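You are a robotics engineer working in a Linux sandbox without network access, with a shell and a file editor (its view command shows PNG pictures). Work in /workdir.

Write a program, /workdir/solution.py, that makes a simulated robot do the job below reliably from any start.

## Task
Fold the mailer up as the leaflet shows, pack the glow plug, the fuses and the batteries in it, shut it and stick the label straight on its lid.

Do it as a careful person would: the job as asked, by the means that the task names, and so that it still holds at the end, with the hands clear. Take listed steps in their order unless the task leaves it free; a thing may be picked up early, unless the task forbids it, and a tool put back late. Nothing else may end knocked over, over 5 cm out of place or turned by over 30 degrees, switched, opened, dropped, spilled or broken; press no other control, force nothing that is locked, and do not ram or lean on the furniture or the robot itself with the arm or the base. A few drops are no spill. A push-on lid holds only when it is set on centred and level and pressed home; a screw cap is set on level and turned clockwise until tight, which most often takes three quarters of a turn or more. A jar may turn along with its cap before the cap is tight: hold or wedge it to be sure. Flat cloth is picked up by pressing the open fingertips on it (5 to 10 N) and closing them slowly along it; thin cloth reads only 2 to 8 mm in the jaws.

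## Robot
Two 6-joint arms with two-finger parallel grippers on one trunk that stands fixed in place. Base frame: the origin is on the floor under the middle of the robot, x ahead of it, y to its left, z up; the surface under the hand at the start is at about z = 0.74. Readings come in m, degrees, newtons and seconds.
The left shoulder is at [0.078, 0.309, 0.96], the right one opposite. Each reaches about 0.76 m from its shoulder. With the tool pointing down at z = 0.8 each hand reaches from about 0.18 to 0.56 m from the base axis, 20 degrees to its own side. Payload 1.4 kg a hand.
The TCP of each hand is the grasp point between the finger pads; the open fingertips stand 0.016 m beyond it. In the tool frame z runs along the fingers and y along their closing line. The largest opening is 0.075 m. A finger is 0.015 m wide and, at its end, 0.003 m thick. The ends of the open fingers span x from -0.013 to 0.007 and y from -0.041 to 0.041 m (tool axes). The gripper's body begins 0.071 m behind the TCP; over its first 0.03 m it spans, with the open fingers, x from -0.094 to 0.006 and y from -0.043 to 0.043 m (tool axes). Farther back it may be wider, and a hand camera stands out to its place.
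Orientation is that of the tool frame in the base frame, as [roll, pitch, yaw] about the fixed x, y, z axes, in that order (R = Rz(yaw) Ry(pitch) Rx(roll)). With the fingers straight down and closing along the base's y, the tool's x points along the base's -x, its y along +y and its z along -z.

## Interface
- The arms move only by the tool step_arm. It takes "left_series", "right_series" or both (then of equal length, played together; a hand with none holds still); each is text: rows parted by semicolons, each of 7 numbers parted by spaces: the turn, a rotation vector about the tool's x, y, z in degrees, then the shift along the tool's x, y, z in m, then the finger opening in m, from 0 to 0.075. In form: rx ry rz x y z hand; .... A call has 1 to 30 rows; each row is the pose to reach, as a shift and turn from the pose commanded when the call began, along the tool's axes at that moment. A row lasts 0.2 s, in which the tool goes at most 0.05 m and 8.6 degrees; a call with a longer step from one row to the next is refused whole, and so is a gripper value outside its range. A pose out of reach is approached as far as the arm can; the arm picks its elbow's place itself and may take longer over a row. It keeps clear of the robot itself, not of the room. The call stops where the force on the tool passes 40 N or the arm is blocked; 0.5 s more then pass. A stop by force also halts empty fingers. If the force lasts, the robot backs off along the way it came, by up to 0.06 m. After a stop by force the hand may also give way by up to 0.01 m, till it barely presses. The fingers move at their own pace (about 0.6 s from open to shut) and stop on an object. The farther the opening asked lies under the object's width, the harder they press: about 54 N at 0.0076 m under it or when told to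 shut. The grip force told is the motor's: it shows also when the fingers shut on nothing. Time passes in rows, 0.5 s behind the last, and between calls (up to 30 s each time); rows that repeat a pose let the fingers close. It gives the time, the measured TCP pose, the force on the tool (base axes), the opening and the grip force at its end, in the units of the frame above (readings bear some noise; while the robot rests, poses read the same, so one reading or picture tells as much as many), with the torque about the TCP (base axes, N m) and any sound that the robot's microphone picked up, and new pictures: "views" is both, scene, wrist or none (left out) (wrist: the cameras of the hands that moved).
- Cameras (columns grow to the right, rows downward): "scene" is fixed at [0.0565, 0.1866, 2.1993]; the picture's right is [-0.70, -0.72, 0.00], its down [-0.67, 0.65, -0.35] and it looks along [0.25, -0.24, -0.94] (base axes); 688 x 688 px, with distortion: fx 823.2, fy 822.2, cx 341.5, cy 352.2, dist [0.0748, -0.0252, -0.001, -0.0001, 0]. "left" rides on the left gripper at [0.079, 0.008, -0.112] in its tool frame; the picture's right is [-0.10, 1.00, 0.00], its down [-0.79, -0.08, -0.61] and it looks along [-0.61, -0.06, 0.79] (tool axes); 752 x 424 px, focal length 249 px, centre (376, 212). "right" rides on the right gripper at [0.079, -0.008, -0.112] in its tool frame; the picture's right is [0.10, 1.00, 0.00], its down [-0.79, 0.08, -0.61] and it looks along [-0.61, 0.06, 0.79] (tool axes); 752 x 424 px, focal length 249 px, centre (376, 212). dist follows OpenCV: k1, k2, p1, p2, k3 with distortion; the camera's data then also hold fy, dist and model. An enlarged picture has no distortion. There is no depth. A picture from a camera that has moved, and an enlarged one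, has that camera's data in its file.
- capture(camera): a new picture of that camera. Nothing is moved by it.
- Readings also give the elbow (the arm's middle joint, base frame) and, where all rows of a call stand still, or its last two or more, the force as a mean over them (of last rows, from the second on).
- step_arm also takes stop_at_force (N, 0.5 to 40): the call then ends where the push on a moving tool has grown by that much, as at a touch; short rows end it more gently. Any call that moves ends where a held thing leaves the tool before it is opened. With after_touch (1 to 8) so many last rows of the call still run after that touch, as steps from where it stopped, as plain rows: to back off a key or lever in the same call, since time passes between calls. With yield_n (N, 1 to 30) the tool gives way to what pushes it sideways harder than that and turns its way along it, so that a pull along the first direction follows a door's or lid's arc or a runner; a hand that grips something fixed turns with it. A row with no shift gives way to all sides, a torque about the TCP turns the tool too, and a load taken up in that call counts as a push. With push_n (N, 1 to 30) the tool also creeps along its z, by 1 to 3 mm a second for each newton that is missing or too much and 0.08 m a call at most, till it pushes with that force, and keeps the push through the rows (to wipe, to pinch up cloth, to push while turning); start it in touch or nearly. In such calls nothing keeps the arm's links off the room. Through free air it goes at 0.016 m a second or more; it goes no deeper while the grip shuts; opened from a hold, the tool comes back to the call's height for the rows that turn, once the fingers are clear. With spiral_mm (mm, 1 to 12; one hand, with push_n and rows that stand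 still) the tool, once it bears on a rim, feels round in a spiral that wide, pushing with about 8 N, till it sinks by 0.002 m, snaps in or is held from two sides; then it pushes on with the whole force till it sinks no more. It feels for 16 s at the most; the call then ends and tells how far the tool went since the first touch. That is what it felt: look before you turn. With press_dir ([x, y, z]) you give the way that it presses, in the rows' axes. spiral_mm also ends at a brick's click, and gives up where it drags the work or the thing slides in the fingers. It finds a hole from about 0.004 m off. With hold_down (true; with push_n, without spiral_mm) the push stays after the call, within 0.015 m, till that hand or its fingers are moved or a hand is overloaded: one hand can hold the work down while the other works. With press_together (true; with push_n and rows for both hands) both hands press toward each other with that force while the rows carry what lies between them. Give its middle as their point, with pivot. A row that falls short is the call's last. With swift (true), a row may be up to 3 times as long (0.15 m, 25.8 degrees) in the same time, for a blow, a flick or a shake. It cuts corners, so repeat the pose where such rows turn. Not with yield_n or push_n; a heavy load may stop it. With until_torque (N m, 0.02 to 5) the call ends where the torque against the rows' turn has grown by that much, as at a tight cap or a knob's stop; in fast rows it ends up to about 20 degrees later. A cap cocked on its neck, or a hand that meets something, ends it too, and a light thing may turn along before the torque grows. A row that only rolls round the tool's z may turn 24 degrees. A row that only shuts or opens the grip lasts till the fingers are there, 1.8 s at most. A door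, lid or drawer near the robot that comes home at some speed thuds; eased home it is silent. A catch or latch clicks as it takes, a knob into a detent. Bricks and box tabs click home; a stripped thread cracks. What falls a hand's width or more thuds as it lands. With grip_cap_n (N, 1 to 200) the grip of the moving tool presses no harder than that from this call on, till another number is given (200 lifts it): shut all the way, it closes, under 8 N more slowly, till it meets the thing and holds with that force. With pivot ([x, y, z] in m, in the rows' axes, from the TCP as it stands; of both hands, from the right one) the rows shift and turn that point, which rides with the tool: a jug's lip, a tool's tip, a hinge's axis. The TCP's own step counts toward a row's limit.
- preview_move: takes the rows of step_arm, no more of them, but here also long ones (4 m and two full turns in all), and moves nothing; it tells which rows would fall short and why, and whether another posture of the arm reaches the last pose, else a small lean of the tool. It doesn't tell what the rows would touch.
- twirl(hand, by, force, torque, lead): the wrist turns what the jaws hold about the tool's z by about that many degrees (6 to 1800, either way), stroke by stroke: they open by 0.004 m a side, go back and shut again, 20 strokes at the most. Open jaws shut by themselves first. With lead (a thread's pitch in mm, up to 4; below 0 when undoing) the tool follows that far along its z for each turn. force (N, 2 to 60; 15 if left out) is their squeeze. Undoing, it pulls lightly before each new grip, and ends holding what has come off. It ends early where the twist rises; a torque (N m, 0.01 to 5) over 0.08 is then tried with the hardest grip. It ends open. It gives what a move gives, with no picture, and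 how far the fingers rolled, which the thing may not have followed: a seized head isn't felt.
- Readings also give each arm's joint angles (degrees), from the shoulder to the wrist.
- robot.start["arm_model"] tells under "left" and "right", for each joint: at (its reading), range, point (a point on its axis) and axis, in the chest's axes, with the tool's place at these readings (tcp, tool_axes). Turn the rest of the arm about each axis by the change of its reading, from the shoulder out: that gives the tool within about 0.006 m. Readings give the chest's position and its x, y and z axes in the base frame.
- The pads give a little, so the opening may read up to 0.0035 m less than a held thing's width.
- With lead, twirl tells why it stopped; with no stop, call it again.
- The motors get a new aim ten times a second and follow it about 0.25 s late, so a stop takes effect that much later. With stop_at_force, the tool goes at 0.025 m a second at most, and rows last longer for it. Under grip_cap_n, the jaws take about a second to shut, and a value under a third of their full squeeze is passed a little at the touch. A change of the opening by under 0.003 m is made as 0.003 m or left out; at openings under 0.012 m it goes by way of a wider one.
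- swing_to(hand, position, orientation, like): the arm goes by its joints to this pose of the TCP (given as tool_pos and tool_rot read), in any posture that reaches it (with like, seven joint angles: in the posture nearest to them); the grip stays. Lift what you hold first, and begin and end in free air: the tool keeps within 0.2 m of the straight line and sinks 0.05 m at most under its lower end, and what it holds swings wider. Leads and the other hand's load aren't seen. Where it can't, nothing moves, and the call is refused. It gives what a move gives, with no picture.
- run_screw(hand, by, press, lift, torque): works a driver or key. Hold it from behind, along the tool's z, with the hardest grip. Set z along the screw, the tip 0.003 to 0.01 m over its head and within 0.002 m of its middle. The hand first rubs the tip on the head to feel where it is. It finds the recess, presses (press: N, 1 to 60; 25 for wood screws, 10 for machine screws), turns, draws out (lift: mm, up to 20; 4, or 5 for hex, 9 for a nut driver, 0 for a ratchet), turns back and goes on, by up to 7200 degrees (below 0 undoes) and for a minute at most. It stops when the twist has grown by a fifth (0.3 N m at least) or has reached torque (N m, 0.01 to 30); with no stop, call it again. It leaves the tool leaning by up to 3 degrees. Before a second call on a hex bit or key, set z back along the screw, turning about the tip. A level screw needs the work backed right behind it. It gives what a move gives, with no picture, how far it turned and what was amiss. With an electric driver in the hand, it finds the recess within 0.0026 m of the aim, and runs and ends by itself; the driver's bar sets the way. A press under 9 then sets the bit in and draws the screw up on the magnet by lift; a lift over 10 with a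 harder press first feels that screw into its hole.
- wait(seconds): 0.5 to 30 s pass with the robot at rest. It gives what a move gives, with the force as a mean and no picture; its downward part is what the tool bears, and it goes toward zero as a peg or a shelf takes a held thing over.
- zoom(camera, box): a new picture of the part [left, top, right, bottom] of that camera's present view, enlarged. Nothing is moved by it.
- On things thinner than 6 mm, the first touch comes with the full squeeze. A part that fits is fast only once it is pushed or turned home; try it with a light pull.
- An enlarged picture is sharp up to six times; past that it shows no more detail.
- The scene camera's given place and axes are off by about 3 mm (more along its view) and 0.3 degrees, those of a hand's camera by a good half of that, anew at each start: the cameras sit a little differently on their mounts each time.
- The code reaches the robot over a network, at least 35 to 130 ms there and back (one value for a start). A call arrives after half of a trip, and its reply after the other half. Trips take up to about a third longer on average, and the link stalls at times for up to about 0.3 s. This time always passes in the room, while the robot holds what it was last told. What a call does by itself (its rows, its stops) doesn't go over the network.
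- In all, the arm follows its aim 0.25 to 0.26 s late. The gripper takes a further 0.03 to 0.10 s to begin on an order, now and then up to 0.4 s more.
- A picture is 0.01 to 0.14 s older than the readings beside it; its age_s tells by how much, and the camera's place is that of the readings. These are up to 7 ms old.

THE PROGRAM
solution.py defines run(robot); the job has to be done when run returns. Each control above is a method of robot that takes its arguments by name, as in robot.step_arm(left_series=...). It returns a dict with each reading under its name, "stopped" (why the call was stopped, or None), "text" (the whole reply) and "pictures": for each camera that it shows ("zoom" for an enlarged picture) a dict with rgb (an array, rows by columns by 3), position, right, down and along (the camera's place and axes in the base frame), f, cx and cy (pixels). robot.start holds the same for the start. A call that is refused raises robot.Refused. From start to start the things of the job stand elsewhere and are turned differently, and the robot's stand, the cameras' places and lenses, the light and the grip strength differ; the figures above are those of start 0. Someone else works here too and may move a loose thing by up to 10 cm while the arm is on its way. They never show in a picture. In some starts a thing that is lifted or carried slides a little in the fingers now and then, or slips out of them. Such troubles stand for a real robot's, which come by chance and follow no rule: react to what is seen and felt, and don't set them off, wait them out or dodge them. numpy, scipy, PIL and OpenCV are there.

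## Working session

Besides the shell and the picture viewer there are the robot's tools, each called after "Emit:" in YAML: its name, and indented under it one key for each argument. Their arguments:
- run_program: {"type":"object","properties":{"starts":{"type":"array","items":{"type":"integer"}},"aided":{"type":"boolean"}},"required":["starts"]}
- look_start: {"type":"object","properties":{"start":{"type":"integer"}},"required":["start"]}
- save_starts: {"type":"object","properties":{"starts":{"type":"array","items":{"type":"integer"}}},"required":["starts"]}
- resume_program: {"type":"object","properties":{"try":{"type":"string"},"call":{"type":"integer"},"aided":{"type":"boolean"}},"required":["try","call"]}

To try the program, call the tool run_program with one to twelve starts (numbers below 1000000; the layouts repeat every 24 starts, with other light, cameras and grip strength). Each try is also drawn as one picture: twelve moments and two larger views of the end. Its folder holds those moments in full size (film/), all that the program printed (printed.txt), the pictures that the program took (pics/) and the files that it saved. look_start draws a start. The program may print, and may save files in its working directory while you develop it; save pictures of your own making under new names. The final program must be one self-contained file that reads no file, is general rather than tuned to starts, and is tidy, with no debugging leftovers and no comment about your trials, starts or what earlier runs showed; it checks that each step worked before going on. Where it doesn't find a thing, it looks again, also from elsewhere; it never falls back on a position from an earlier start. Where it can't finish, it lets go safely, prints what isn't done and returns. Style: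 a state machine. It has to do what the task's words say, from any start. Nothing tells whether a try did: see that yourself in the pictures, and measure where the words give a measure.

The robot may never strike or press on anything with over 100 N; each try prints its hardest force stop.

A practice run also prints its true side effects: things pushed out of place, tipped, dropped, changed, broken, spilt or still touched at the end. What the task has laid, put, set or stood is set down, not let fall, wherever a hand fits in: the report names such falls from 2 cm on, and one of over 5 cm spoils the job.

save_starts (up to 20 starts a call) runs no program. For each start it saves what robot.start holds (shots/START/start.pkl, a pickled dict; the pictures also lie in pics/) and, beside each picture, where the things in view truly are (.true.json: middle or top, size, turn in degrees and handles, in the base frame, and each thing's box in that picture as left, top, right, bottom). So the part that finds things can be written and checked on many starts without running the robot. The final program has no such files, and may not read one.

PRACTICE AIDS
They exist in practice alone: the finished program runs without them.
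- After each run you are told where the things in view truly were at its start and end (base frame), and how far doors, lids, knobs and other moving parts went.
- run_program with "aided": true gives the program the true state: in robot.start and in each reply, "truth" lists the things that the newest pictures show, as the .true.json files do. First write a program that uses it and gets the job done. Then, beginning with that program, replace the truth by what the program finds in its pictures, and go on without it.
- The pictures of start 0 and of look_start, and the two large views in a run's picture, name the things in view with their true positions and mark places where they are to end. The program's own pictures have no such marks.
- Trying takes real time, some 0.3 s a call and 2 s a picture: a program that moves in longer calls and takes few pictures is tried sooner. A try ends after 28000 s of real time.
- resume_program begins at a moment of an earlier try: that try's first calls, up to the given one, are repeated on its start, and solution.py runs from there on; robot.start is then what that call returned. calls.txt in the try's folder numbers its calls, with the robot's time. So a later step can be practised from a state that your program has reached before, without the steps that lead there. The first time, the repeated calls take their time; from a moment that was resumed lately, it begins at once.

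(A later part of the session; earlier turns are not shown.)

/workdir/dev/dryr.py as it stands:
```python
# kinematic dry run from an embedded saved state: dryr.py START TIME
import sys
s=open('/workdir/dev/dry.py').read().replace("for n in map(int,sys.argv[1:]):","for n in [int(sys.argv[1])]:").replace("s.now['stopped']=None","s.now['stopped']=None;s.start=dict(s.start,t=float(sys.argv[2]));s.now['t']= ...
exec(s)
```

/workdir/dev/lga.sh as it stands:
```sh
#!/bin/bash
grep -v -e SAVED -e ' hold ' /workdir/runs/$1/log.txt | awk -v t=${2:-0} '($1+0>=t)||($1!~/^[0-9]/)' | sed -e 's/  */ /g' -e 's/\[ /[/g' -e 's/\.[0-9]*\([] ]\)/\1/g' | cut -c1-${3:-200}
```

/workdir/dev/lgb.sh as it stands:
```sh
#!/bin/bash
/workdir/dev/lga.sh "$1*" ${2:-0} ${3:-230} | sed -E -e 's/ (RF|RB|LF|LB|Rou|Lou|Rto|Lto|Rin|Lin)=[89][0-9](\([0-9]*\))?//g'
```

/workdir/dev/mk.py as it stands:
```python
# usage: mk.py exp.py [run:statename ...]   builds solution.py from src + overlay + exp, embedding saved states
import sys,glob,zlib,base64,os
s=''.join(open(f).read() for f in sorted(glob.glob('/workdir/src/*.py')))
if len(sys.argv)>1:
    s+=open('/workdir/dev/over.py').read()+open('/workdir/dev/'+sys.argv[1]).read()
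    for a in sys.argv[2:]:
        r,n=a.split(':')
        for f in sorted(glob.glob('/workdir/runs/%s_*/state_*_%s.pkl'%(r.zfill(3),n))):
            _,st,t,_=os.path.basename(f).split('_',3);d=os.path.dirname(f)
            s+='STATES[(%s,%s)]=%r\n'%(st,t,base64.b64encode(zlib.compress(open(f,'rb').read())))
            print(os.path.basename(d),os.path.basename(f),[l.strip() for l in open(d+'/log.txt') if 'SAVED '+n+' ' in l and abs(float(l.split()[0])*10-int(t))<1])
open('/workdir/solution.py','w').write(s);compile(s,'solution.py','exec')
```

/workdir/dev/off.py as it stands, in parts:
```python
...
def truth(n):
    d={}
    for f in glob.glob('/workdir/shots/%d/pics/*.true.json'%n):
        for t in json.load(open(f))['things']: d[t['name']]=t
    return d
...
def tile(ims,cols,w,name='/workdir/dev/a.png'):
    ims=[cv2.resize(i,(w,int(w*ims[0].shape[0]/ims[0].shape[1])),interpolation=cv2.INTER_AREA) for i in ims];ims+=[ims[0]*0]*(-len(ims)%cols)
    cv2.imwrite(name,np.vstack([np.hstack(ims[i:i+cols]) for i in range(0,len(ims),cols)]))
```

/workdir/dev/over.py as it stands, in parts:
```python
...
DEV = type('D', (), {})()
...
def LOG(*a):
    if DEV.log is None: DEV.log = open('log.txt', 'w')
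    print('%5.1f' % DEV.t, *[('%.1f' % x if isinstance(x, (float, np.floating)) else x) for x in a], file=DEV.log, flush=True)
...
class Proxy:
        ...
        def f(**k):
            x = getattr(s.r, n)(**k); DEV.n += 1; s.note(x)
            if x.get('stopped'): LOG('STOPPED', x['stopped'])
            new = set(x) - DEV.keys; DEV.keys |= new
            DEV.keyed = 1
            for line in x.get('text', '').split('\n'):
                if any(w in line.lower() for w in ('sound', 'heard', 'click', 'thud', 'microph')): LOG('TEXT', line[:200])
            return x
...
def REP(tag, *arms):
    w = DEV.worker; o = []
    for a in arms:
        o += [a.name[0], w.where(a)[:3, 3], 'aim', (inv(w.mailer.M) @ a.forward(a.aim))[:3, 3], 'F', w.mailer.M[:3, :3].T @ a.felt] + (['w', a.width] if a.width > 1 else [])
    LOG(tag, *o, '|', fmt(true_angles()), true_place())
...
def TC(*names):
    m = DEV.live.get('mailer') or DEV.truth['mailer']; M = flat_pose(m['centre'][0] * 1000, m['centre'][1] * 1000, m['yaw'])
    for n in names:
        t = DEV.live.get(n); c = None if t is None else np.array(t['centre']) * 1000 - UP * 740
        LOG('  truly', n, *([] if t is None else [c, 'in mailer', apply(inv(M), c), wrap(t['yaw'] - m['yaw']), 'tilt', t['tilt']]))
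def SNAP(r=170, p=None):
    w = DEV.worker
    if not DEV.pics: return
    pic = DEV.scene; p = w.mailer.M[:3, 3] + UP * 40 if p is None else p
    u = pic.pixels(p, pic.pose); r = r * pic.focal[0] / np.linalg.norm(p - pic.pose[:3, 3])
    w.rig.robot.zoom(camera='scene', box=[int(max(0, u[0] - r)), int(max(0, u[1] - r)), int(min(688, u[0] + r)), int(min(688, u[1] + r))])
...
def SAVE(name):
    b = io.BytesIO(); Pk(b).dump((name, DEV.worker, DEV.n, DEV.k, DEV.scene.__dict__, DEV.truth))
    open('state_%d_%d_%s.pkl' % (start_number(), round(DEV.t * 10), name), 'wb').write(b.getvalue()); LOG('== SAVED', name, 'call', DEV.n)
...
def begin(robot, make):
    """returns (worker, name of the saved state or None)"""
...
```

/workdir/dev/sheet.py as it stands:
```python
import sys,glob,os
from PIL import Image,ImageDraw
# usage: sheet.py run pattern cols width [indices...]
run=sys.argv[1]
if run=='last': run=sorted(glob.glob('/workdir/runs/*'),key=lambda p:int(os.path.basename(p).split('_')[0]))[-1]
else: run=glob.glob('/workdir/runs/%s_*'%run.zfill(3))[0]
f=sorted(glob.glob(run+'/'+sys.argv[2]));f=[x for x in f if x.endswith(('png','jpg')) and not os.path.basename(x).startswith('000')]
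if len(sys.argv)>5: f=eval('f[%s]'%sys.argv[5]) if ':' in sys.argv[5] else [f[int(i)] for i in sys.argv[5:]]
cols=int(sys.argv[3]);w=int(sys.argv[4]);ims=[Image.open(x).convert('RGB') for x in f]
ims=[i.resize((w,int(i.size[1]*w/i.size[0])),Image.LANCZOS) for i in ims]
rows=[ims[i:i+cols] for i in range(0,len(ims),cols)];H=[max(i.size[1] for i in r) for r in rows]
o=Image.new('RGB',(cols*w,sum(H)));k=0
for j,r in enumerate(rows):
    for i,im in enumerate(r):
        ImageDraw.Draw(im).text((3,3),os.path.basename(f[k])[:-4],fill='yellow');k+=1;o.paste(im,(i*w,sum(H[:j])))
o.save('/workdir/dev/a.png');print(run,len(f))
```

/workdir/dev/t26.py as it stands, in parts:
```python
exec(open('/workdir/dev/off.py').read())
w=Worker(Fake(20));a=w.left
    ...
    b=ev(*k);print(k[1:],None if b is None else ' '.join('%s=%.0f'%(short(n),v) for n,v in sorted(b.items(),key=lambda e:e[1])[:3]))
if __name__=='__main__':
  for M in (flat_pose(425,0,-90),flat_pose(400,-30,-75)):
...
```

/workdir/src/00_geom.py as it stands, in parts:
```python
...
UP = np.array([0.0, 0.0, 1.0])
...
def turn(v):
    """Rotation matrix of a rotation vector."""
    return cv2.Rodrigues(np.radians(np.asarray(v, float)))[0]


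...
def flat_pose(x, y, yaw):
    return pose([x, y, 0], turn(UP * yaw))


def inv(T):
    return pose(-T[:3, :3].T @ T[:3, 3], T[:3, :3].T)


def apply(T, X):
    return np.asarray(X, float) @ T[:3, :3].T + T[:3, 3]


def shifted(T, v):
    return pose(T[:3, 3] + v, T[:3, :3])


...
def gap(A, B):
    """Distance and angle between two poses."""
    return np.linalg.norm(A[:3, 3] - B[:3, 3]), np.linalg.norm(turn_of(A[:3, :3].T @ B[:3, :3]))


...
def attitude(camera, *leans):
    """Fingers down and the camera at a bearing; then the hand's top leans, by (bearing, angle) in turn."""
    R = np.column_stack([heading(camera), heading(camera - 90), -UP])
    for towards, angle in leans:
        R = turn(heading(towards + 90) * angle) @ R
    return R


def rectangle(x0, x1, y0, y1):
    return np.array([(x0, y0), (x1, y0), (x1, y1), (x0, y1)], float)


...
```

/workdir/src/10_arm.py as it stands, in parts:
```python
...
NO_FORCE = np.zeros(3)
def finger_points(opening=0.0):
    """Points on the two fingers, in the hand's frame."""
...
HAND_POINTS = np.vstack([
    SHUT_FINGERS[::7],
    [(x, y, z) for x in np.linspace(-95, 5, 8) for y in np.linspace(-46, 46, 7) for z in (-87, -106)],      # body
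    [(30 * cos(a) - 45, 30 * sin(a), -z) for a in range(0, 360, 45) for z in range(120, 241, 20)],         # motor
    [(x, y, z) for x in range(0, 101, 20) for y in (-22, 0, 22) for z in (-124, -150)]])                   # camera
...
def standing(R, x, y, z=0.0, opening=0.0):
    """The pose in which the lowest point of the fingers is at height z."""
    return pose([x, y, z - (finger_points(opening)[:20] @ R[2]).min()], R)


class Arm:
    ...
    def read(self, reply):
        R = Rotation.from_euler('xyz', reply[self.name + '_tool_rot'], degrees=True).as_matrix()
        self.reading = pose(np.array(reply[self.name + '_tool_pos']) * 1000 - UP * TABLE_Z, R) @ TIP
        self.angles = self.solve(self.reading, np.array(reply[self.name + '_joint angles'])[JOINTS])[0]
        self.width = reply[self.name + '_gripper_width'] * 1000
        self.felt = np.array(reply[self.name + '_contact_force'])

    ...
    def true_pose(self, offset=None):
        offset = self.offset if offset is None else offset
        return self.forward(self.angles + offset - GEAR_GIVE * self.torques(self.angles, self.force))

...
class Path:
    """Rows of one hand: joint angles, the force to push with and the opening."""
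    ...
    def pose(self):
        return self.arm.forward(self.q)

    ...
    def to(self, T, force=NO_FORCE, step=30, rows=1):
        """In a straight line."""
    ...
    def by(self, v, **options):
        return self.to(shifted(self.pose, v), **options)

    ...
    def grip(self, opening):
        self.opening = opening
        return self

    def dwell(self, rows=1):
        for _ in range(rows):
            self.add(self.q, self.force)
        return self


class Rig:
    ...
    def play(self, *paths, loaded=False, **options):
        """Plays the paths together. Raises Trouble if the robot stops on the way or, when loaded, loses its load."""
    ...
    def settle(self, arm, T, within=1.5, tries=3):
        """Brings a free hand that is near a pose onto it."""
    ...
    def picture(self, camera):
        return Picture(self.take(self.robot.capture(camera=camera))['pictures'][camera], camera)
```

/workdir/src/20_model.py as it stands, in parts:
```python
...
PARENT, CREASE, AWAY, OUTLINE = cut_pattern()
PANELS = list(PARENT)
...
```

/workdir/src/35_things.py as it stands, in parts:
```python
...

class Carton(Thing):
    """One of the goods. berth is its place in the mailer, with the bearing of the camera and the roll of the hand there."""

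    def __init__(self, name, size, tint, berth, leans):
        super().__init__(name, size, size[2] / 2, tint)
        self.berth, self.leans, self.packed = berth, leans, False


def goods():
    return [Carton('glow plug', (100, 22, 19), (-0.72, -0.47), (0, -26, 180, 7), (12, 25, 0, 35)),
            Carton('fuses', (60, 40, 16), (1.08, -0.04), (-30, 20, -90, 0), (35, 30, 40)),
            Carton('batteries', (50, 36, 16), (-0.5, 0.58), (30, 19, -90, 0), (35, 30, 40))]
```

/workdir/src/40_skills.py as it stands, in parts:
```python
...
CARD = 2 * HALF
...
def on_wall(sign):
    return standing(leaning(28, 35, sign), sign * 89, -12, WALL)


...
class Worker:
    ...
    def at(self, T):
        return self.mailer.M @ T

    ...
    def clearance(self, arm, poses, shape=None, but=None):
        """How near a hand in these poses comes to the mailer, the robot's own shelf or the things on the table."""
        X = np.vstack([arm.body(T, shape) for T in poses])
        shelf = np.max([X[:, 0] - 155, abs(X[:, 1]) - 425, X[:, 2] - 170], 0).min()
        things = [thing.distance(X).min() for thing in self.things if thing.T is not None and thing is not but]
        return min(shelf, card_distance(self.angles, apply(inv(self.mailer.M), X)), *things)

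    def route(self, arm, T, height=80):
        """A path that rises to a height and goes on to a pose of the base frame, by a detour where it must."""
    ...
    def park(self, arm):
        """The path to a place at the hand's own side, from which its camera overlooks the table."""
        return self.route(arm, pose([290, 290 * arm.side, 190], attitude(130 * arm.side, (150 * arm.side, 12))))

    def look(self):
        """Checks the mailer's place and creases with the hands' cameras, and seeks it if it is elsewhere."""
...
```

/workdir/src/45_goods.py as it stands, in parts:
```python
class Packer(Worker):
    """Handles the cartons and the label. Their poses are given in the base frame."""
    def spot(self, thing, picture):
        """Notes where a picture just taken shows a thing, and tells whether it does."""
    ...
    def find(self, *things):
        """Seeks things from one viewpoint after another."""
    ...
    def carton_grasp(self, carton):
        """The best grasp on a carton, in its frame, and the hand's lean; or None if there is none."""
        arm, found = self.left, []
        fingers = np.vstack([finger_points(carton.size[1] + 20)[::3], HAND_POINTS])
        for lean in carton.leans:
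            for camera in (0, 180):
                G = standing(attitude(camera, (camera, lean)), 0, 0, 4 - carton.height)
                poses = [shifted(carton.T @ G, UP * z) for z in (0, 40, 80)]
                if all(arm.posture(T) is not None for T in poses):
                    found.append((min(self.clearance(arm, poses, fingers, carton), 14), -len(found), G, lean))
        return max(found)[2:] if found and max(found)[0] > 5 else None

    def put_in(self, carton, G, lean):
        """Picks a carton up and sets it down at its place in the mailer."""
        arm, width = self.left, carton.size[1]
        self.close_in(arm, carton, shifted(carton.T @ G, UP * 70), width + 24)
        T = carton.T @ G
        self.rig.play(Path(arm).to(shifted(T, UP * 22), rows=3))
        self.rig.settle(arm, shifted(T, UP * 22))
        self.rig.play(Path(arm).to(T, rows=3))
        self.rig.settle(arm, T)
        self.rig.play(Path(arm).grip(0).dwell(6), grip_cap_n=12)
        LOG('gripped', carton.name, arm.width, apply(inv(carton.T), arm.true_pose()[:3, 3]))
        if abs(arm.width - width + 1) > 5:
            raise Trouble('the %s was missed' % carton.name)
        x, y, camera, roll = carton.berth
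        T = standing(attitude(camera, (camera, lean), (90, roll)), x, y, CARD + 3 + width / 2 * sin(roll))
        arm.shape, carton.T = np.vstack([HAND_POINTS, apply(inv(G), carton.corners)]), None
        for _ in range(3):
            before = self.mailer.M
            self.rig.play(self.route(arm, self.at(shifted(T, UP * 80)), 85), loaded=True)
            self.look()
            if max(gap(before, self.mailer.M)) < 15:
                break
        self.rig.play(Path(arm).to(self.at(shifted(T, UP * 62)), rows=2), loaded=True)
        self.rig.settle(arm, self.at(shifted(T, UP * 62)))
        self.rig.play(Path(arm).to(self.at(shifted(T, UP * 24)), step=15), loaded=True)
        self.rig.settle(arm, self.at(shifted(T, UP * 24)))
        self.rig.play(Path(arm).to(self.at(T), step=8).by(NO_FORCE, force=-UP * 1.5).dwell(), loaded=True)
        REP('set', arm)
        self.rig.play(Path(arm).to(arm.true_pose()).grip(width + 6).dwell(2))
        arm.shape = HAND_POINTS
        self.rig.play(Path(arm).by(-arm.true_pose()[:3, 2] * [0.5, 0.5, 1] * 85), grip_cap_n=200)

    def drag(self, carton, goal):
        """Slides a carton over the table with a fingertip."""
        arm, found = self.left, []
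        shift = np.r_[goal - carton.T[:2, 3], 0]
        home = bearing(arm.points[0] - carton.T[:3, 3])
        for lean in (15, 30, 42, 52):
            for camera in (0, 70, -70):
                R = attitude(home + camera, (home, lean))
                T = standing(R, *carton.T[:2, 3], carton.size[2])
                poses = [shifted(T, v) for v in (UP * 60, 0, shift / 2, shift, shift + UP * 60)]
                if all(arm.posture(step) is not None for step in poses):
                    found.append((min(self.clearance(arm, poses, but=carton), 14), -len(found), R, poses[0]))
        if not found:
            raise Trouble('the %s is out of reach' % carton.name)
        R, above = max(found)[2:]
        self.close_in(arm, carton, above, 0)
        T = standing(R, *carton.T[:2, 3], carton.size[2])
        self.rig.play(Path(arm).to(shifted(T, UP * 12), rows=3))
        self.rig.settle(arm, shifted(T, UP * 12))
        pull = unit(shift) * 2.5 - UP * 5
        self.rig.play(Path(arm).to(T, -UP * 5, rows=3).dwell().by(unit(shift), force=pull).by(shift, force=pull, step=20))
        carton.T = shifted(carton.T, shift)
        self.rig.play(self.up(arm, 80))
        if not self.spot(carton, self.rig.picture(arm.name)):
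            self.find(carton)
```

```bash
cd /workdir; cat dev/x3.py dev/x4.py dev/x6.py dev/x7.py; cat dev/dry.py
```

```text
def drive(w,state,stop=(),limit=40,cheat=False):
    n=0;last=None;same=0
    while state not in stop and n<limit:
        t=DEV.n;new=getattr(w,state)()
        if DEV.n>t:
            n+=1;same=same+1 if state==last else 0;last=state
            if cheat and not getattr(DEV,'dry',0): w.angles.update(true_angles())
            LOG('--',state,'|',fmt(w.angles));SNAP();SAVE('%s%d'%(new,same))
            if same>DEV.same: break
        state=new
DEV.same=3
def experiment(robot):
    w,name=begin(robot,Job);DEV.more=0
    drive(w,name.rstrip('0123456789') if name else 'survey',('done',),cheat=True)
def grab(w,arm):
    T=on_front(w.angles,90+90*arm.side,40,25)
    w.approach(90,(arm,T));w.pinch(arm,T);w.rig.play(Path(arm).to(arm.true_pose(),-UP*14,rows=2));REP('grab',arm)
def experiment(robot):
    w,name=begin(robot,Job);DEV.more=0
    steps=['liftedL','rolledL','seatedL','wingR','wingL','flap','tucked']
    todo=steps[steps.index(name)+1:]
    def cheat(): w.angles.update(true_angles())
    for s in todo:
        if s[:4]=='wing':
            sign=1 if s=='wingR' else -1;arm,holder=w.hands(sign);wing=SIDES[sign]+' wing'
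            w.rig.play(w.route(arm,w.at(pose([sign*170,0,170],leaning(0,45,sign)))))
            grab(w,holder);w.fold(arm,wing_bend(w.angles,wing),168,None,None);w.unpinch(holder);cheat();assert w.angles[wing]>60
        if s=='flap': w.crease_flap(w.right,w.left,1)
        if s=='tucked': w.tuck(w.right,1)
        SNAP(150,w.at(pose([0,30,80]))[:3,3]);cheat();LOG('--',s,fmt(w.angles));SAVE(s)
def truepose(n):
    t=DEV.truth[n];return pose(np.array(t['centre'])*1000-UP*740,turn(UP*t['yaw']))
def TL(tag):
    t=DEV.live.get('label');LOG(tag,'label',*([np.array(t['centre'])*1000-UP*740,t['yaw'],t['tilt'],np.array(t['foot_top_z'])*1000-740] if t else []))
def experiment(robot):
    w,name=begin(robot,Job);arm=w.right;L=Label();L.T=truepose('label')
    w.rig.play(w.park(w.left),w.up(arm,150))
    T=standing(leaning(20,10,1),0,0,59);w.approach(90,(arm,T));w.hold(arm,T,7);M=w.mailer.M
    w.rig.play(Path(arm).by([0,-130,0],force=np.array([0,-4,-7.]),step=20));REP('dragged',arm);w.mailer.place(M[0,3],M[1,3]-130,bearing(M[:3,0]),12,8);w.withdraw(110,arm);SAVE('dragged')
    def grasp(): return L.T@pose([0,-29,0],attitude(180,(0,0),(-90,45)))
    for i in range(2):
        G=grasp();P=shifted(G,-G[:3,2]*(60-25*i)+UP*(25-20*i))
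        w.rig.play(w.route(arm,P,150).grip(44).dwell(2) if i==0 else Path(arm).to(P,rows=3))
        p=w.rig.picture('right');T=L.sight(p,w.mailer.camera(p));LOG('seen',None if T is None else (T[:3,3],bearing(T[:3,0])),L.share);TL('')
        if T is not None: L.T=T
    G=grasp();w.rig.play(Path(arm).to(shifted(G,G[:3,1]*5*-np.sign(G[2,1])),step=12));w.rig.settle(arm,shifted(G,G[:3,1]*5*-np.sign(G[2,1])),2);w.rig.picture('right')
    w.rig.play(Path(arm).to(G).grip(0).dwell(3));w.rig.picture('right');LOG('w',arm.width);TL('shut')
    for v in ([0,0,15],[0,-8,20],[0,-25,25],[0,-20,30]):
        w.rig.play(Path(arm).by(L.T[:3,:3]@v,step=8));w.rig.picture('right');LOG(arm.true_pose()[:3,3],arm.felt);TL('up')
    SNAP(130,arm.true_pose()[:3,3]);SAVE('peeled')
def TL(tag):
    t=DEV.live.get('label');m=DEV.live.get('mailer')
    if not t or not m: return LOG(tag,'unseen')
    M=flat_pose(m['centre'][0]*1000,m['centre'][1]*1000,m['yaw']);LOG(tag,'label',apply(inv(M),np.array(t['centre'])*1000-UP*740),t['yaw']-m['yaw'],t['tilt'],np.array(t['foot_top_z'])*1000-740)
def experiment(robot):
    w,name=begin(robot,Job);arm=w.right;o=w.left;LID=60.5
    def lay(slope,tilt): return pose([10,44-71*cos(slope),LID+71*sin(slope)+1],attitude(180,(0,0),(-90,tilt)))
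    def pad(x,y,op=0): return standing(attitude(180,(180,42)),x,y,LID,op)
    P=shifted(lay(49,45),UP*25)
    r=w.route(arm,w.at(P),160);w.rig.play(r,w.route(o,w.at(shifted(pad(-70,35),UP*60))));w.look();SNAP(110);TL('above')
    w.rig.play(Path(arm).to(w.at(shifted(lay(49,45),UP*8)),rows=3));w.rig.settle(arm,w.at(shifted(lay(49,45),UP*8)),1.5)
    for s,t in((49,45),(35,48),(20,50),(4,52)):
        w.rig.play(Path(arm).to(w.at(lay(s,t)),step=6));w.rig.picture('left');REP('lay',arm);TL(s)
    w.rig.play(Path(o).to(w.at(shifted(pad(10,30),UP*25))));w.hold(o,pad(10,30),8);w.rig.picture('left');TL('held')
    T=arm.forward(arm.aim);up=T[:3,1]*np.sign(T[2,1])
    w.rig.play(Path(arm).grip(16).by(up*8,rows=2).dwell(2));w.rig.picture('right');TL('open')
    w.rig.play(Path(arm).by(w.way([0,-30,0]),step=6));w.rig.picture('right');TL('slid');REP('',arm)
    w.rig.play(Path(arm).by(w.way([0,-20,40])));w.rig.picture('right');TL('away');SNAP(110);SAVE('laid')
    H=standing(leaning(25,25,1),66,0,LID);w.rig.play(w.route(arm,w.at(shifted(H,UP*30)),100));w.hold(arm,H,16)
    w.rig.play(Path(o).to(w.at(pad(10,-40)),w.way([0,-6,-6.]),step=10));REP('wiped',o);w.withdraw(110,o,arm);TL('wiped');SNAP(110)
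# runs solution.py against a kinematic stand-in (no physics; looks are skipped)
import sys,os,pickle,glob,json,numpy as np
from scipy.spatial.transform import Rotation
for n in map(int,sys.argv[1:]):
    d='/tmp/dry/start%d'%n;os.makedirs(d,exist_ok=True);os.chdir(d)
    G={};exec(compile(open('/workdir/solution.py').read(),'solution.py','exec'),G)
    class Robot:
        def __init__(s):
            s.start=pickle.load(open('/workdir/shots/%d/start.pkl'%(n%24),'rb'));s.now={k:v for k,v in s.start.items() if k.startswith(('left_','right_','t'))and k!='text'};s.now['stopped']=None
        def step_arm(s,**k):
            for h in('left','right'):
                if h+'_series' in k: rows=len(k[h+'_series'].split(';'))
            s.now['t']+=.2*rows+.6;return dict(s.now)
        def capture(s,camera): return dict(s.now,pictures=s.start['pictures'])
        def swing_to(s,**k): s.now['t']+=2;return dict(s.now)
        def zoom(s,**k): return dict(s.now)
        def wait(s,**k): return dict(s.now)
    G['DEV'].pics=False;G['DEV'].log=sys.stdout;G['DEV'].dry=True
    take=G['Rig'].take
    def take2(self,r):
        for a in self.arms.values(): a.angles=a.aim-a.offset+G['GEAR_GIVE']*a.torques(a.aim,a.force);a.reading=a.forward(a.angles);a.width=max(a.opening,0)
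        return r
    def sw(self,a,T): a.aim=a.posture(T)+a.offset;a.command=T;take2(self,None)
    G['Rig'].swing_to=sw;G['Rig'].take=take2;G['Worker'].look=lambda *a,**k:None;G['REP']=lambda *a:G['LOG'](a[0])
    G['Arm'].width=3;t2=take2
    def take3(self,r):
        t2(self,r)
        for a in self.arms.values(): a.width=max(a.width,3)
        return r
    G['Rig'].take=take3;G['SAVE']=lambda n:None;G['run'](Robot())
```

```bash
cd /workdir; cat > dev/t27.py <<'E'
exec(open('/workdir/dev/off.py').read())
def lay(n):
    t=truth(n);g=lambda k:(np.array(t[k]['centre'][:2])*1000,t[k]['yaw']) if k in t else None
    return {k:g(k) for k in ('mailer','glow plug','fuses','batteries','label')}
if __name__=='__main__':
  ims=[]
  for n in range(24):
    L=lay(n);I=np.full((330,520,3),255,np.uint8);f=lambda P:np.c_[260-P[:,1]*.42,340-P[:,0]*.42].astype(np.int32)
    for x in range(200,801,100): cv2.polylines(I,[f(np.array([(x,-600),(x,600)]))],False,(220,220,220))
    for y in range(-600,601,100): cv2.polylines(I,[f(np.array([(150,y),(800,y)]))],False,(220,220,220) if y else (150,150,150))
    M=flat_pose(*L['mailer'][0],L['mailer'][1])
    for p in PANELS: cv2.fillPoly(I,[f(apply(M,np.c_[OUTLINE[p],np.zeros(len(OUTLINE[p]))]))],(60,120,170) if p in('lid','flap') else (110,170,220))
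    for c,col in zip(goods(),((0,160,0),(0,0,220),(220,80,0))):
        if L[c.name]: cv2.fillPoly(I,[f(apply(flat_pose(*L[c.name][0],L[c.name][1]),c.corners[[0,2,6,4]]))],col)
    if L['label']:
        T=flat_pose(*L['label'][0],L['label'][1]);cv2.fillPoly(I,[f(apply(T,np.c_[rectangle(-60,60,-18,100),np.zeros(4)]))],(50,50,50));cv2.fillPoly(I,[f(apply(T,np.c_[rectangle(-31,31,-42,42),np.zeros(4)]))],(200,200,200))
    cv2.putText(I,'%d: %.0f,%.0f,%.0f'%(n,*L['mailer'][0],L['mailer'][1]),(5,315),0,.7,(0,0,0),2);cv2.rectangle(I,(0,0),(519,329),(0,0,0));ims.append(I)
  tile(ims,4,400)
E
python3 dev/t27.py
```

```text
(no output)
```

View /workdir/dev/a.png

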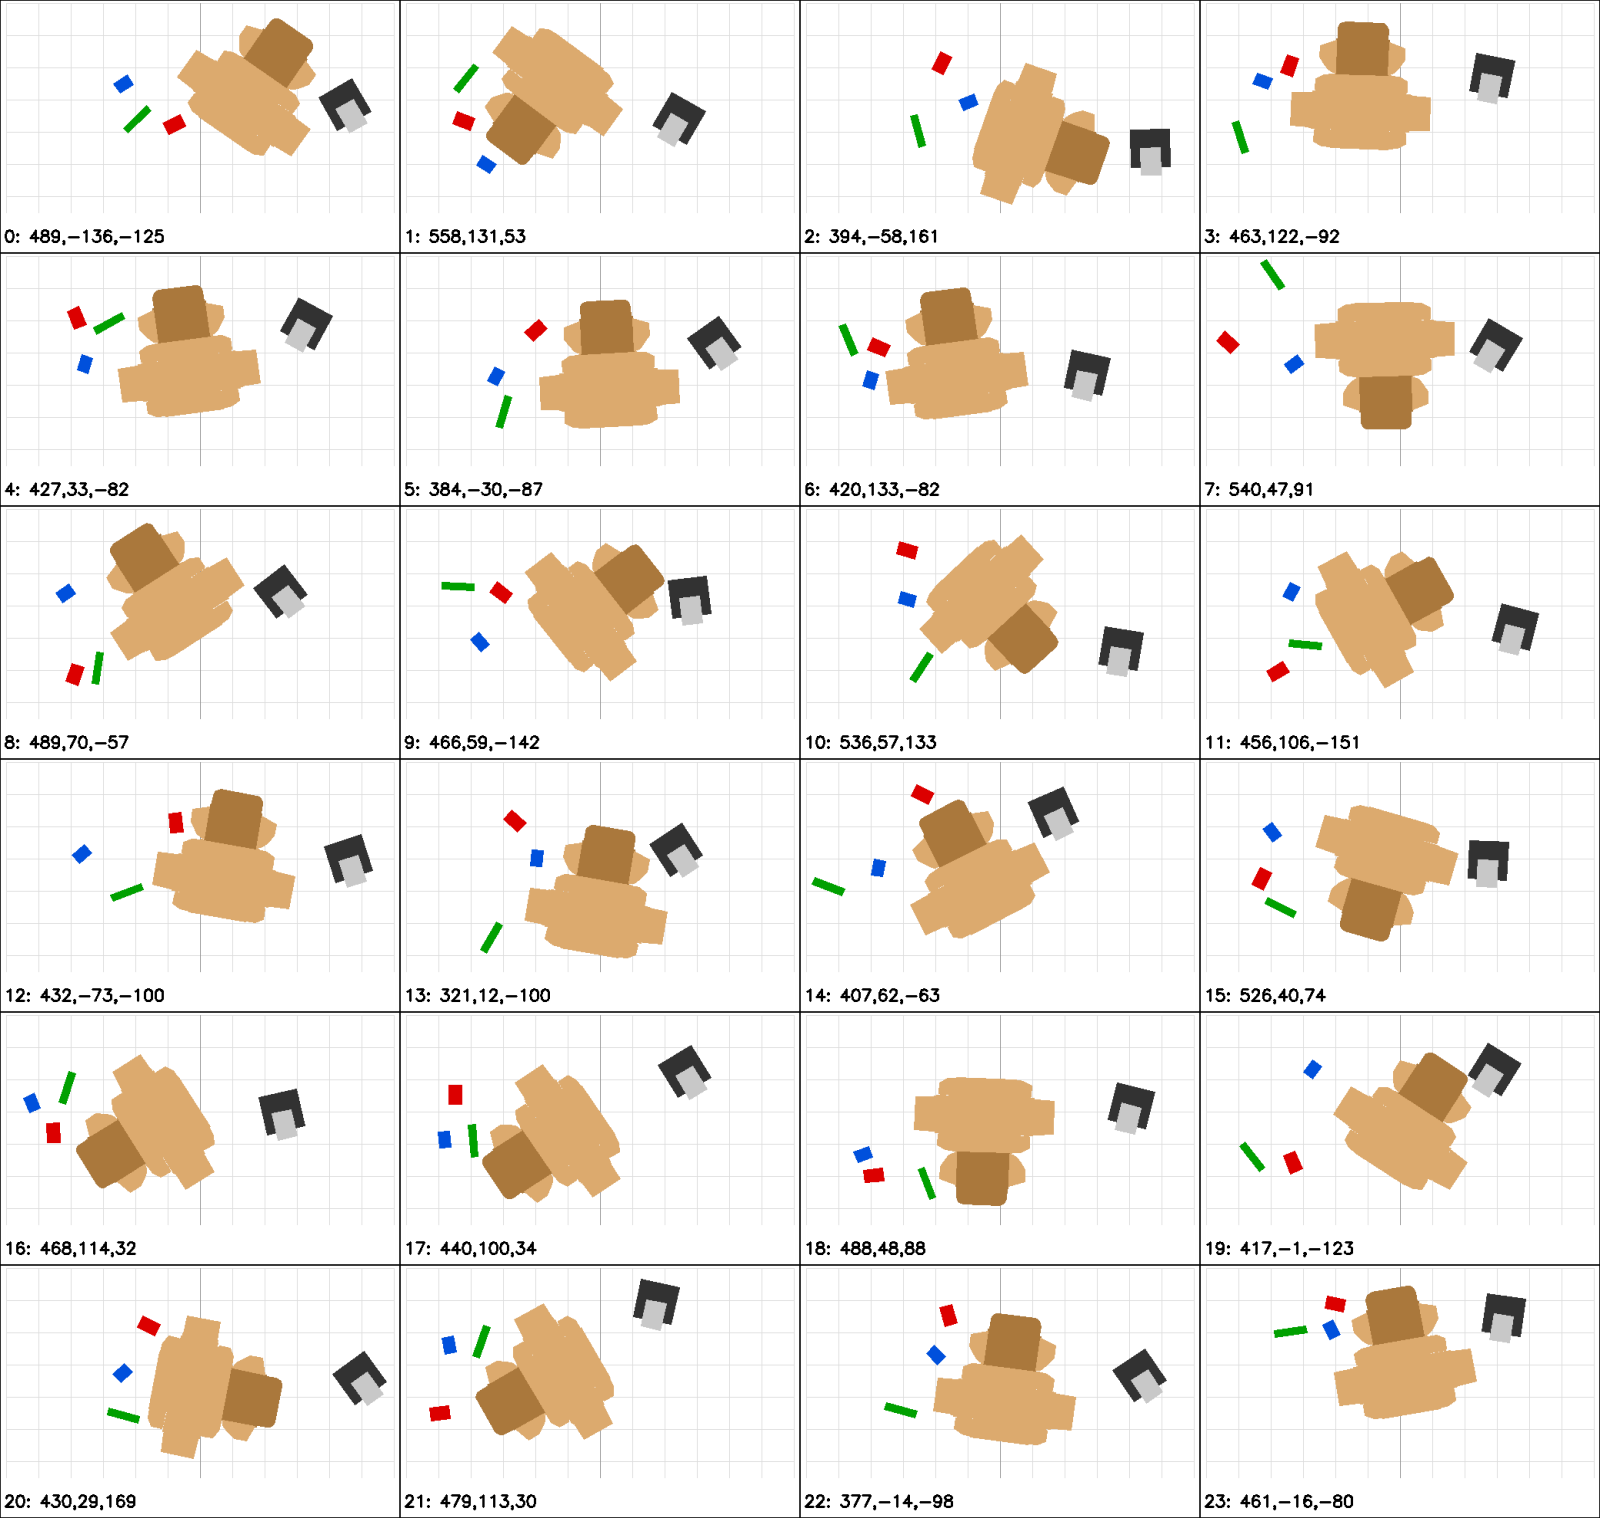

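```bash
cd /workdir; python3 - <<'E'
p='/workdir/src/35_things.py';s=open(p).read()
a=s.index('class Carton(Thing)')
s=s[:a]+'''class Carton(Thing):
    """One of the goods. It is set down at x in the mailer: along the front wall, or behind that and across."""

    def __init__(self, name, size, tint, x, in_front):
        super().__init__(name, size, size[2] / 2, tint)
        self.x, self.in_front, self.packed = x, in_front, False
        self.leans = (12, 25, 0) if in_front else (40, 30, 22)

    def berths(self):
        """The hand's poses in which it can be set down, leaning away from the lid."""
        if self.in_front:
            return [pose([self.x, y, 0], attitude(180, (180, 12), (-90, roll))) for y, roll in ((-7, 13), (-1, 18), (6, 23))]
        return [pose([self.x, y, 0], attitude(-90, (-90, lean))) for y, lean in ((16, 41), (12, 40), (8, 38))]


def goods():
    return [Carton('glow plug', (100, 22, 19), (-0.72, -0.47), 0, True),
            Carton('fuses', (60, 40, 16), (1.08, -0.04), -28, False),
            Carton('batteries', (50, 36, 16), (-0.5, 0.58), 29, False)]
'''
open(p,'w').write(s)
p='/workdir/src/45_goods.py';s=open(p).read()
a=s.index('        x, y, camera, roll = carton.berth');b=s.index('    def drag(')
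s=s[:a]+'''        arm.shape, carton.T = np.vstack([HAND_POINTS, apply(inv(G), carton.corners)]), None
        upper = np.vstack([finger_points(width + 6)[400:], HAND_POINTS[HAND_POINTS[:, 2] < -30]])

        def lowered(T):
            return shifted(T, UP * (CARD + 1 - (arm.shape @ T[2, :3]).min()))

        def over(T, z):
            return self.at(shifted(T, [0, -z / 4, z]))

        T = max(map(lowered, carton.berths()), key=lambda T: self.clearance(arm, [over(T, z) for z in range(0, 81, 10)], upper))
        LOG('berth', T[:3, 3], self.clearance(arm, [over(T, z) for z in range(0, 81, 10)], upper))
        for _ in range(3):
            before = self.mailer.M
            self.rig.play(self.route(arm, over(T, 80), 90), loaded=True)
            self.look()
            if max(gap(before, self.mailer.M)) < 15:
                break
        for z in (62, 24):
            self.rig.play(Path(arm).to(over(T, z), step=12), loaded=True)
            self.rig.settle(arm, over(T, z))
        self.rig.play(Path(arm).to(over(T, 0), step=8).by(NO_FORCE, force=-UP * 1.5).dwell(), loaded=True)
        REP('set', arm)
        self.rig.play(Path(arm).to(arm.true_pose()).grip(width + 6).dwell(2))
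        arm.shape = HAND_POINTS
        path = Path(arm).to(over(T, 26), step=12)
        if carton.in_front:
            behind = standing(attitude(180, (180, 12), (-90, 27)), carton.x, T[1, 3] + 20, CARD + 3)
            T = standing(attitude(180, (180, 12), (-90, 13)), carton.x, -13, CARD + 3)
            self.rig.play(path.grip(0).to(self.at(shifted(behind, UP * 24)), rows=3), grip_cap_n=200)
            self.rig.settle(arm, self.at(shifted(behind, UP * 24)))
            self.rig.play(Path(arm).to(self.at(behind), step=8).to(self.at(T), step=6).dwell())
            REP('pushed', arm)
            T = shifted(T, [0, 6, 0])
            path = Path(arm).to(self.at(T))
        self.rig.play(path.to(over(T, 85)), grip_cap_n=200)

'''+s[b:]
s=s.replace('def put_in(self, carton, G, lean):','def put_in(self, carton, G):').replace('-len(found), G, lean))','-len(found), G))').replace('return max(found)[2:] if found and max(found)[0] > 5','return max(found)[2] if found and max(found)[0] > 5').replace('''"""The best grasp on a carton, in its frame, and the hand's lean; or None if there is none."""''','''"""The best grasp on a carton, in its frame, or None if there is none."""''')
open(p,'w').write(s)
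E
cat > dev/x8.py <<'E'
def experiment(robot):
    w,name=begin(robot,Job);w.cartons=goods();w.things=w.cartons+[w.label]
    if getattr(DEV,'dry',0):
        for c in w.cartons: t=DEV.truth[c.name];c.T=pose(np.array(t['centre'])*1000-UP*740,turn(UP*t['yaw']))
        Packer.spot=lambda *a:True
        G=globals();G['abs']=lambda v:np.abs(v)*(0 if np.ndim(v)==0 else 1)
    w.rig.play(w.park(w.left),w.route(w.right,w.at(shifted(on_wall(1),[60,-10,90]))));w.find(*w.cartons)
    for c in w.cartons[:1]+w.cartons[:0:-1]:
        g=w.carton_grasp(c);LOG(c.name,None if g is None else 'graspable')
        if g is None: w.drag(c,np.array([450,300.]));TC(c.name);g=w.carton_grasp(c)
        w.put_in(c,g);w.look();w.spot(c,w.rig.picture('left'));TC(c.name);c.T=None;SAVE('packed'+c.name[0])
    w.rig.play(w.park(w.left),w.park(w.right));SNAP(110);TC(*[c.name for c in w.cartons])
E
python3 dev/mk.py x8.py 38:seatedL && python3 dev/dryr.py 44 380.2
```

```text
038_start44 state_44_3802_seatedL.pkl ['380.2 == SAVED seatedL call 249']
380.2 resumed (44, 3802) seatedL
383.0 glow plug graspable
390.4 gripped glow plug 46.0 [ 0.   0.  -4.3]
390.4 berth [ 0.  -7.  11.4] 2.1
397.6 set
397.6    !card 1 row 1 l:front 3
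403.2 pushed
404.6   truly glow plug
404.6 batteries graspable
412.8 gripped batteries 60.0 [-0.  -0.  -0.1]
412.8 berth [29.   8.  12.5] 14.8
421.8 set
424.8   truly batteries
424.8 fuses None
436.4   truly fuses
444.6 gripped fuses 64.0 [ 0.  -0.  -0.1]
444.6 berth [-28.    8.   12.7] 13.9
452.8 set
455.8   truly fuses
458.8   truly glow plug
458.8   truly fuses
458.8   truly batteries
```

```bash
cd /workdir; sed -i 's/key=lambda T: self.clearance(arm, \[over(T, z) for z in range(0, 81, 10)\], upper))/key=lambda T: min(7, self.clearance(arm, [over(T, z) for z in range(0, 81, 10)], upper)))/' src/45_goods.py; sed -i 's/((-7, 13), (-1, 18), (6, 23))/((-5, 13), (1, 18), (7, 23))/' src/35_things.py; python3 dev/mk.py x8.py 38:seatedL && python3 dev/dryr.py 44 380.2 | grep -e berth -e '!'
```

```text
038_start44 state_44_3802_seatedL.pkl ['380.2 == SAVED seatedL call 249']
390.4 berth [ 0.  -5.  11.4] 3.8
397.6    !card 3 row 1 l:front 3
412.8 berth [29.  16.  12.1] 14.0
444.4 berth [-28.   16.   12.2] 13.0
```

Emit:
resume_program:
  try: "038_start44"
  call: 249
  aided: true

```text
start 44: the program ran to its end; ended at 431 s after 42 calls; force stops 0; side effects: order plug broken; order plug was dropped, not set down; glow plug was let fall 7 cm into its place; picture: runs/050_start44/film.png
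truly, at the start (base frame, m): mailer middle [0.43, 0.029, 0.741], turned 169.0 degrees; glow plug middle [0.342, 0.237, 0.749], turned 74.0 degrees; mailer inside top [0.43, 0.025, 0.743], turned 169.0 degrees; fuses middle [0.62, 0.158, 0.748], turned -116.0 degrees; batteries middle [0.474, 0.239, 0.748], turned -46.0 degrees; label middle [0.425, -0.518, 0.815], turned -54.0 degrees; mailer right lid wing middle [0.297, -0.119, 0.741], turned to 0.0 degrees (shut 90.0, open 0.0); mailer right back ear middle [0.302, -0.032, 0.741], turned to 0.0 degrees (shut 90.0, open 0.0); mailer lid middle [0.398, -0.138, 0.741], turned to -0.0 degrees (shut 90.0, open 0.0); mailer back wall middle [0.414, -0.056, 0.741], turned to -0.0 degrees (shut 90.0, open 0.0); mailer tuck flap middle [0.383, -0.217, 0.741], turned to -0.0 degrees (shut 90.0, open 0.0); mailer right front ear middle [0.333, 0.133, 0.741], turned to -0.0 degrees (shut 90.0, open 0.0); mailer right outer wall middle [0.31, 0.052, 0.741], turned to -0.0 degrees (shut 90.0, open 0.0); mailer right wall top middle [0.278, 0.058, 0.741], turned to -0.0 degrees (shut 90.0, open 0.0); mailer right inner wall middle [0.247, 0.064, 0.741], turned to -0.0 degrees (shut 90.0, open 0.0); mailer left lid wing middle [0.5, -0.158, 0.741], turned to 0.0 degrees (shut 90.0, open 0.0)
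truly, at the end (base frame, m): mailer middle [0.429, 0.005, 0.741], turned -93.0 degrees; glow plug middle [0.463, 0.245, 0.765], turned 139.0 degrees; mailer inside top [0.433, 0.005, 0.743], turned -93.0 degrees; fuses middle [0.621, 0.165, 0.748], turned -124.0 degrees; batteries middle [0.473, 0.24, 0.748], turned -48.0 degrees; label middle [0.425, -0.518, 0.815], turned -54.0 degrees; mailer right lid wing middle [0.48, -0.101, 0.855], turned to 0.1 degrees (shut 90.0, open 0.0); mailer right wall top middle [0.425, -0.085, 0.799], turned to 92.8 degrees (shut 90.0, open 0.0); mailer right outer wall middle [0.425, -0.089, 0.771], turned to 89.5 degrees (shut 90.0, open 0.0); mailer right inner wall middle [0.425, -0.081, 0.771], turned to 86.5 degrees (shut 90.0, open 0.0); mailer tuck flap middle [0.477, 0.003, 0.934], turned to 14.6 degrees (shut 90.0, open 0.0); mailer lid middle [0.485, 0.002, 0.854], turned to 1.8 degrees (shut 90.0, open 0.0); mailer front wall middle [0.372, 0.008, 0.77], turned to 89.2 degrees (shut 90.0, open 0.0); mailer back wall middle [0.486, 0.002, 0.771], turned to 89.3 degrees (shut 90.0, open 0.0); mailer left wall top middle [0.433, 0.095, 0.799], turned to 93.5 degrees (shut 90.0, open 0.0); mailer left lid wing middle [0.49, 0.105, 0.855], turned to -1.0 degrees (shut 90.0, open 0.0)
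truly, parts that move: mailer right lid wing turns from 90 (shut) to 0 (open) degrees: 0 at the start, 0 to 0.1 on the way, 0.1 at the end; mailer right back ear turns from 90 (shut) to 0 (open) degrees: 0 at the start, 0 to 89.5 on the way, 89.5 at the end; mailer lid turns from 90 (shut) to 0 (open) degrees: -0 at the start, -0 to 1.8 on the way, 1.8 at the end; mailer back wall turns from 90 (shut) to 0 (open) degrees: -0 at the start, -0 to 89.3 on the way, 89.3 at the end; mailer tuck flap turns from 90 (shut) to 0 (open) degrees: -0 at the start, -0 to 14.6 on the way, 14.6 at the end; mailer right front ear turns from 90 (shut) to 0 (open) degrees: -0 at the start, -0 to 89.5 on the way, 89.5 at the end; mailer right outer wall turns from 90 (shut) to 0 (open) degrees: -0 at the start, -0 to 89.5 on the way, 89.5 at the end; mailer right wall top turns from 90 (shut) to 0 (open) degrees: -0 at the start, -0 to 92.8 on the way, 92.8 at the end
se Trouble('the %s was not where it had been' % thing.name)
<run_path>.Trouble: the batteries was not where it had been
```

```bash
cd /workdir; dev/lgb.sh 050 | tail -60; python3 dev/sheet.py 050 'pics/*left.png' 4 400
```

```text
380 resumed (44, 3802) seatedL
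383 spot glow plug scene (array([341.4, 241.3, 9]), 75) 0.8
383 spot fuses scene (array([622.2, 170.7, 8 ]), 58) 1.0
383 spot batteries scene (array([472.9, 248.2, 8]), -43) 1.0
383 glow plug graspable
387 spot glow plug left (array([314 , 236.4, 9]), 73) 1.0
397 gripped glow plug 21 [-0 -0 -5]
397 berth [0 -5 11] 3.8
400 see42 lr ok 257/35 d4,7,-0 fl=15(14)
410 set l [0 -7 12] aim [-0 -5 11] F [-3 -3 3] w 21 | fr=89 ba=89 @432,5,-93 t0
410 !card 2 row 1 l:front 3
414 TEXT heard: crack
419 pushed l [6 3 21] aim [-0 -13 7] F [-1 -2 2] w 17 | fr=89 ba=89 @429,5,-93 t0
420 see43 lr ok 256/22 d-1,2,-1
420 spot glow plug left None 0
420 truly glow plug [403 8 87] in mailer [-1 -26 87 ] -179 tilt 6
420 batteries graspable
426 spot batteries left None 0
427 spot batteries scene None 0
427 spot batteries left None 0
430 spot batteries scene None 0
430 spot batteries left (array([460.3, 252.9, 7 ]), 134) 0.8
430 TRACE [('run', 1770), ('experiment', 1782), ('put_in', 1451), ('close_in', 1430)] <run_path>.Trouble: the batteries was not where it had been
/workdir/runs/050_start44 7
```

```bash
cd /workdir; sed -n '/^3[01][0-9]/p' runs/050_start44/calls.txt | cut -c1-200 | tail -22; tail -25 runs/050_start44/calls.txt | cut -c1-150
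```

```text
267 404.1 s step_arm
268 404.9 s step_arm
269 406.6 s step_arm
270 407.4 s step_arm
271 408.2 s step_arm
272 409.0 s step_arm
273 410.9 s step_arm
274 412.3 s step_arm
275 414.2 s step_arm
276 415.1 s step_arm
277 415.9 s step_arm
278 416.8 s step_arm
279 419.5 s step_arm
280 420.9 s step_arm
281 421.0 s capture
282 421.1 s capture
283 421.6 s capture
284 426.2 s step_arm
285 426.3 s capture
286 427.4 s step_arm
287 427.5 s capture
288 427.6 s capture
289 430.2 s step_arm
290 430.3 s capture
291 430.5 s capture
```

View /workdir/dev/a.png

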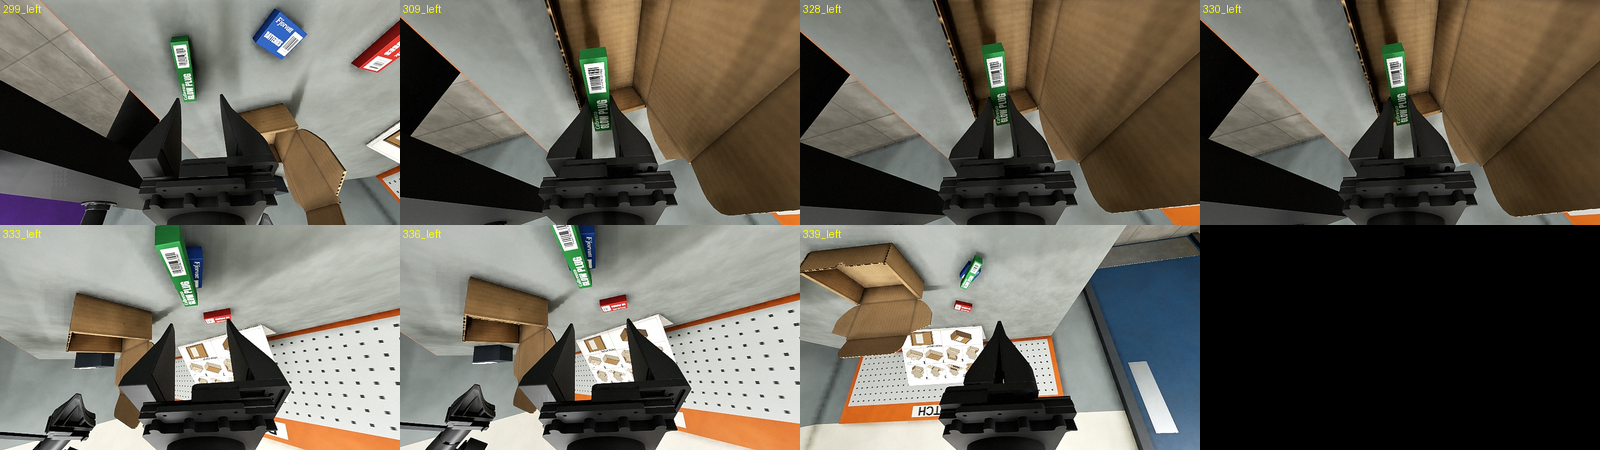

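```bash
cd /workdir
python3 - <<'E'
p='/workdir/src/45_goods.py';s=open(p).read()
a=s.index("        path = Path(arm).to(over(T, 26), step=12)");b=s.index('    def drag(')
s=s[:a]+'''        self.rig.play(Path(arm).to(over(T, 34 if carton.in_front else 85), step=15))
        REP('risen', arm)
        if carton.in_front:
            behind = standing(attitude(180, (180, 12), (-90, 27)), carton.x, T[1, 3] + 21, CARD + 3)
            T = standing(attitude(180, (180, 12), (-90, 13)), carton.x, -13, CARD + 3)
            self.rig.play(Path(arm).grip(0).to(self.at(shifted(behind, UP * 28)), rows=5))
            self.rig.settle(arm, self.at(shifted(behind, UP * 28)))
            self.rig.play(Path(arm).to(self.at(behind), step=8).dwell())
            REP('behind', arm)
            self.rig.play(Path(arm).to(self.at(T), step=6).dwell())
            REP('pushed', arm)
            T = shifted(T, [0, 6, 0])
            self.rig.play(Path(arm).to(self.at(T)).to(over(T, 85)))

'''+s[b:]
open(p,'w').write(s)
E
python3 dev/mk.py x8.py 38:seatedL && python3 dev/dryr.py 44 380.2 | grep -e TRACE -e '!'
```

```text
038_start44 state_44_3802_seatedL.pkl ['380.2 == SAVED seatedL call 249']
397.6    !card 3 row 1 l:front 3
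```

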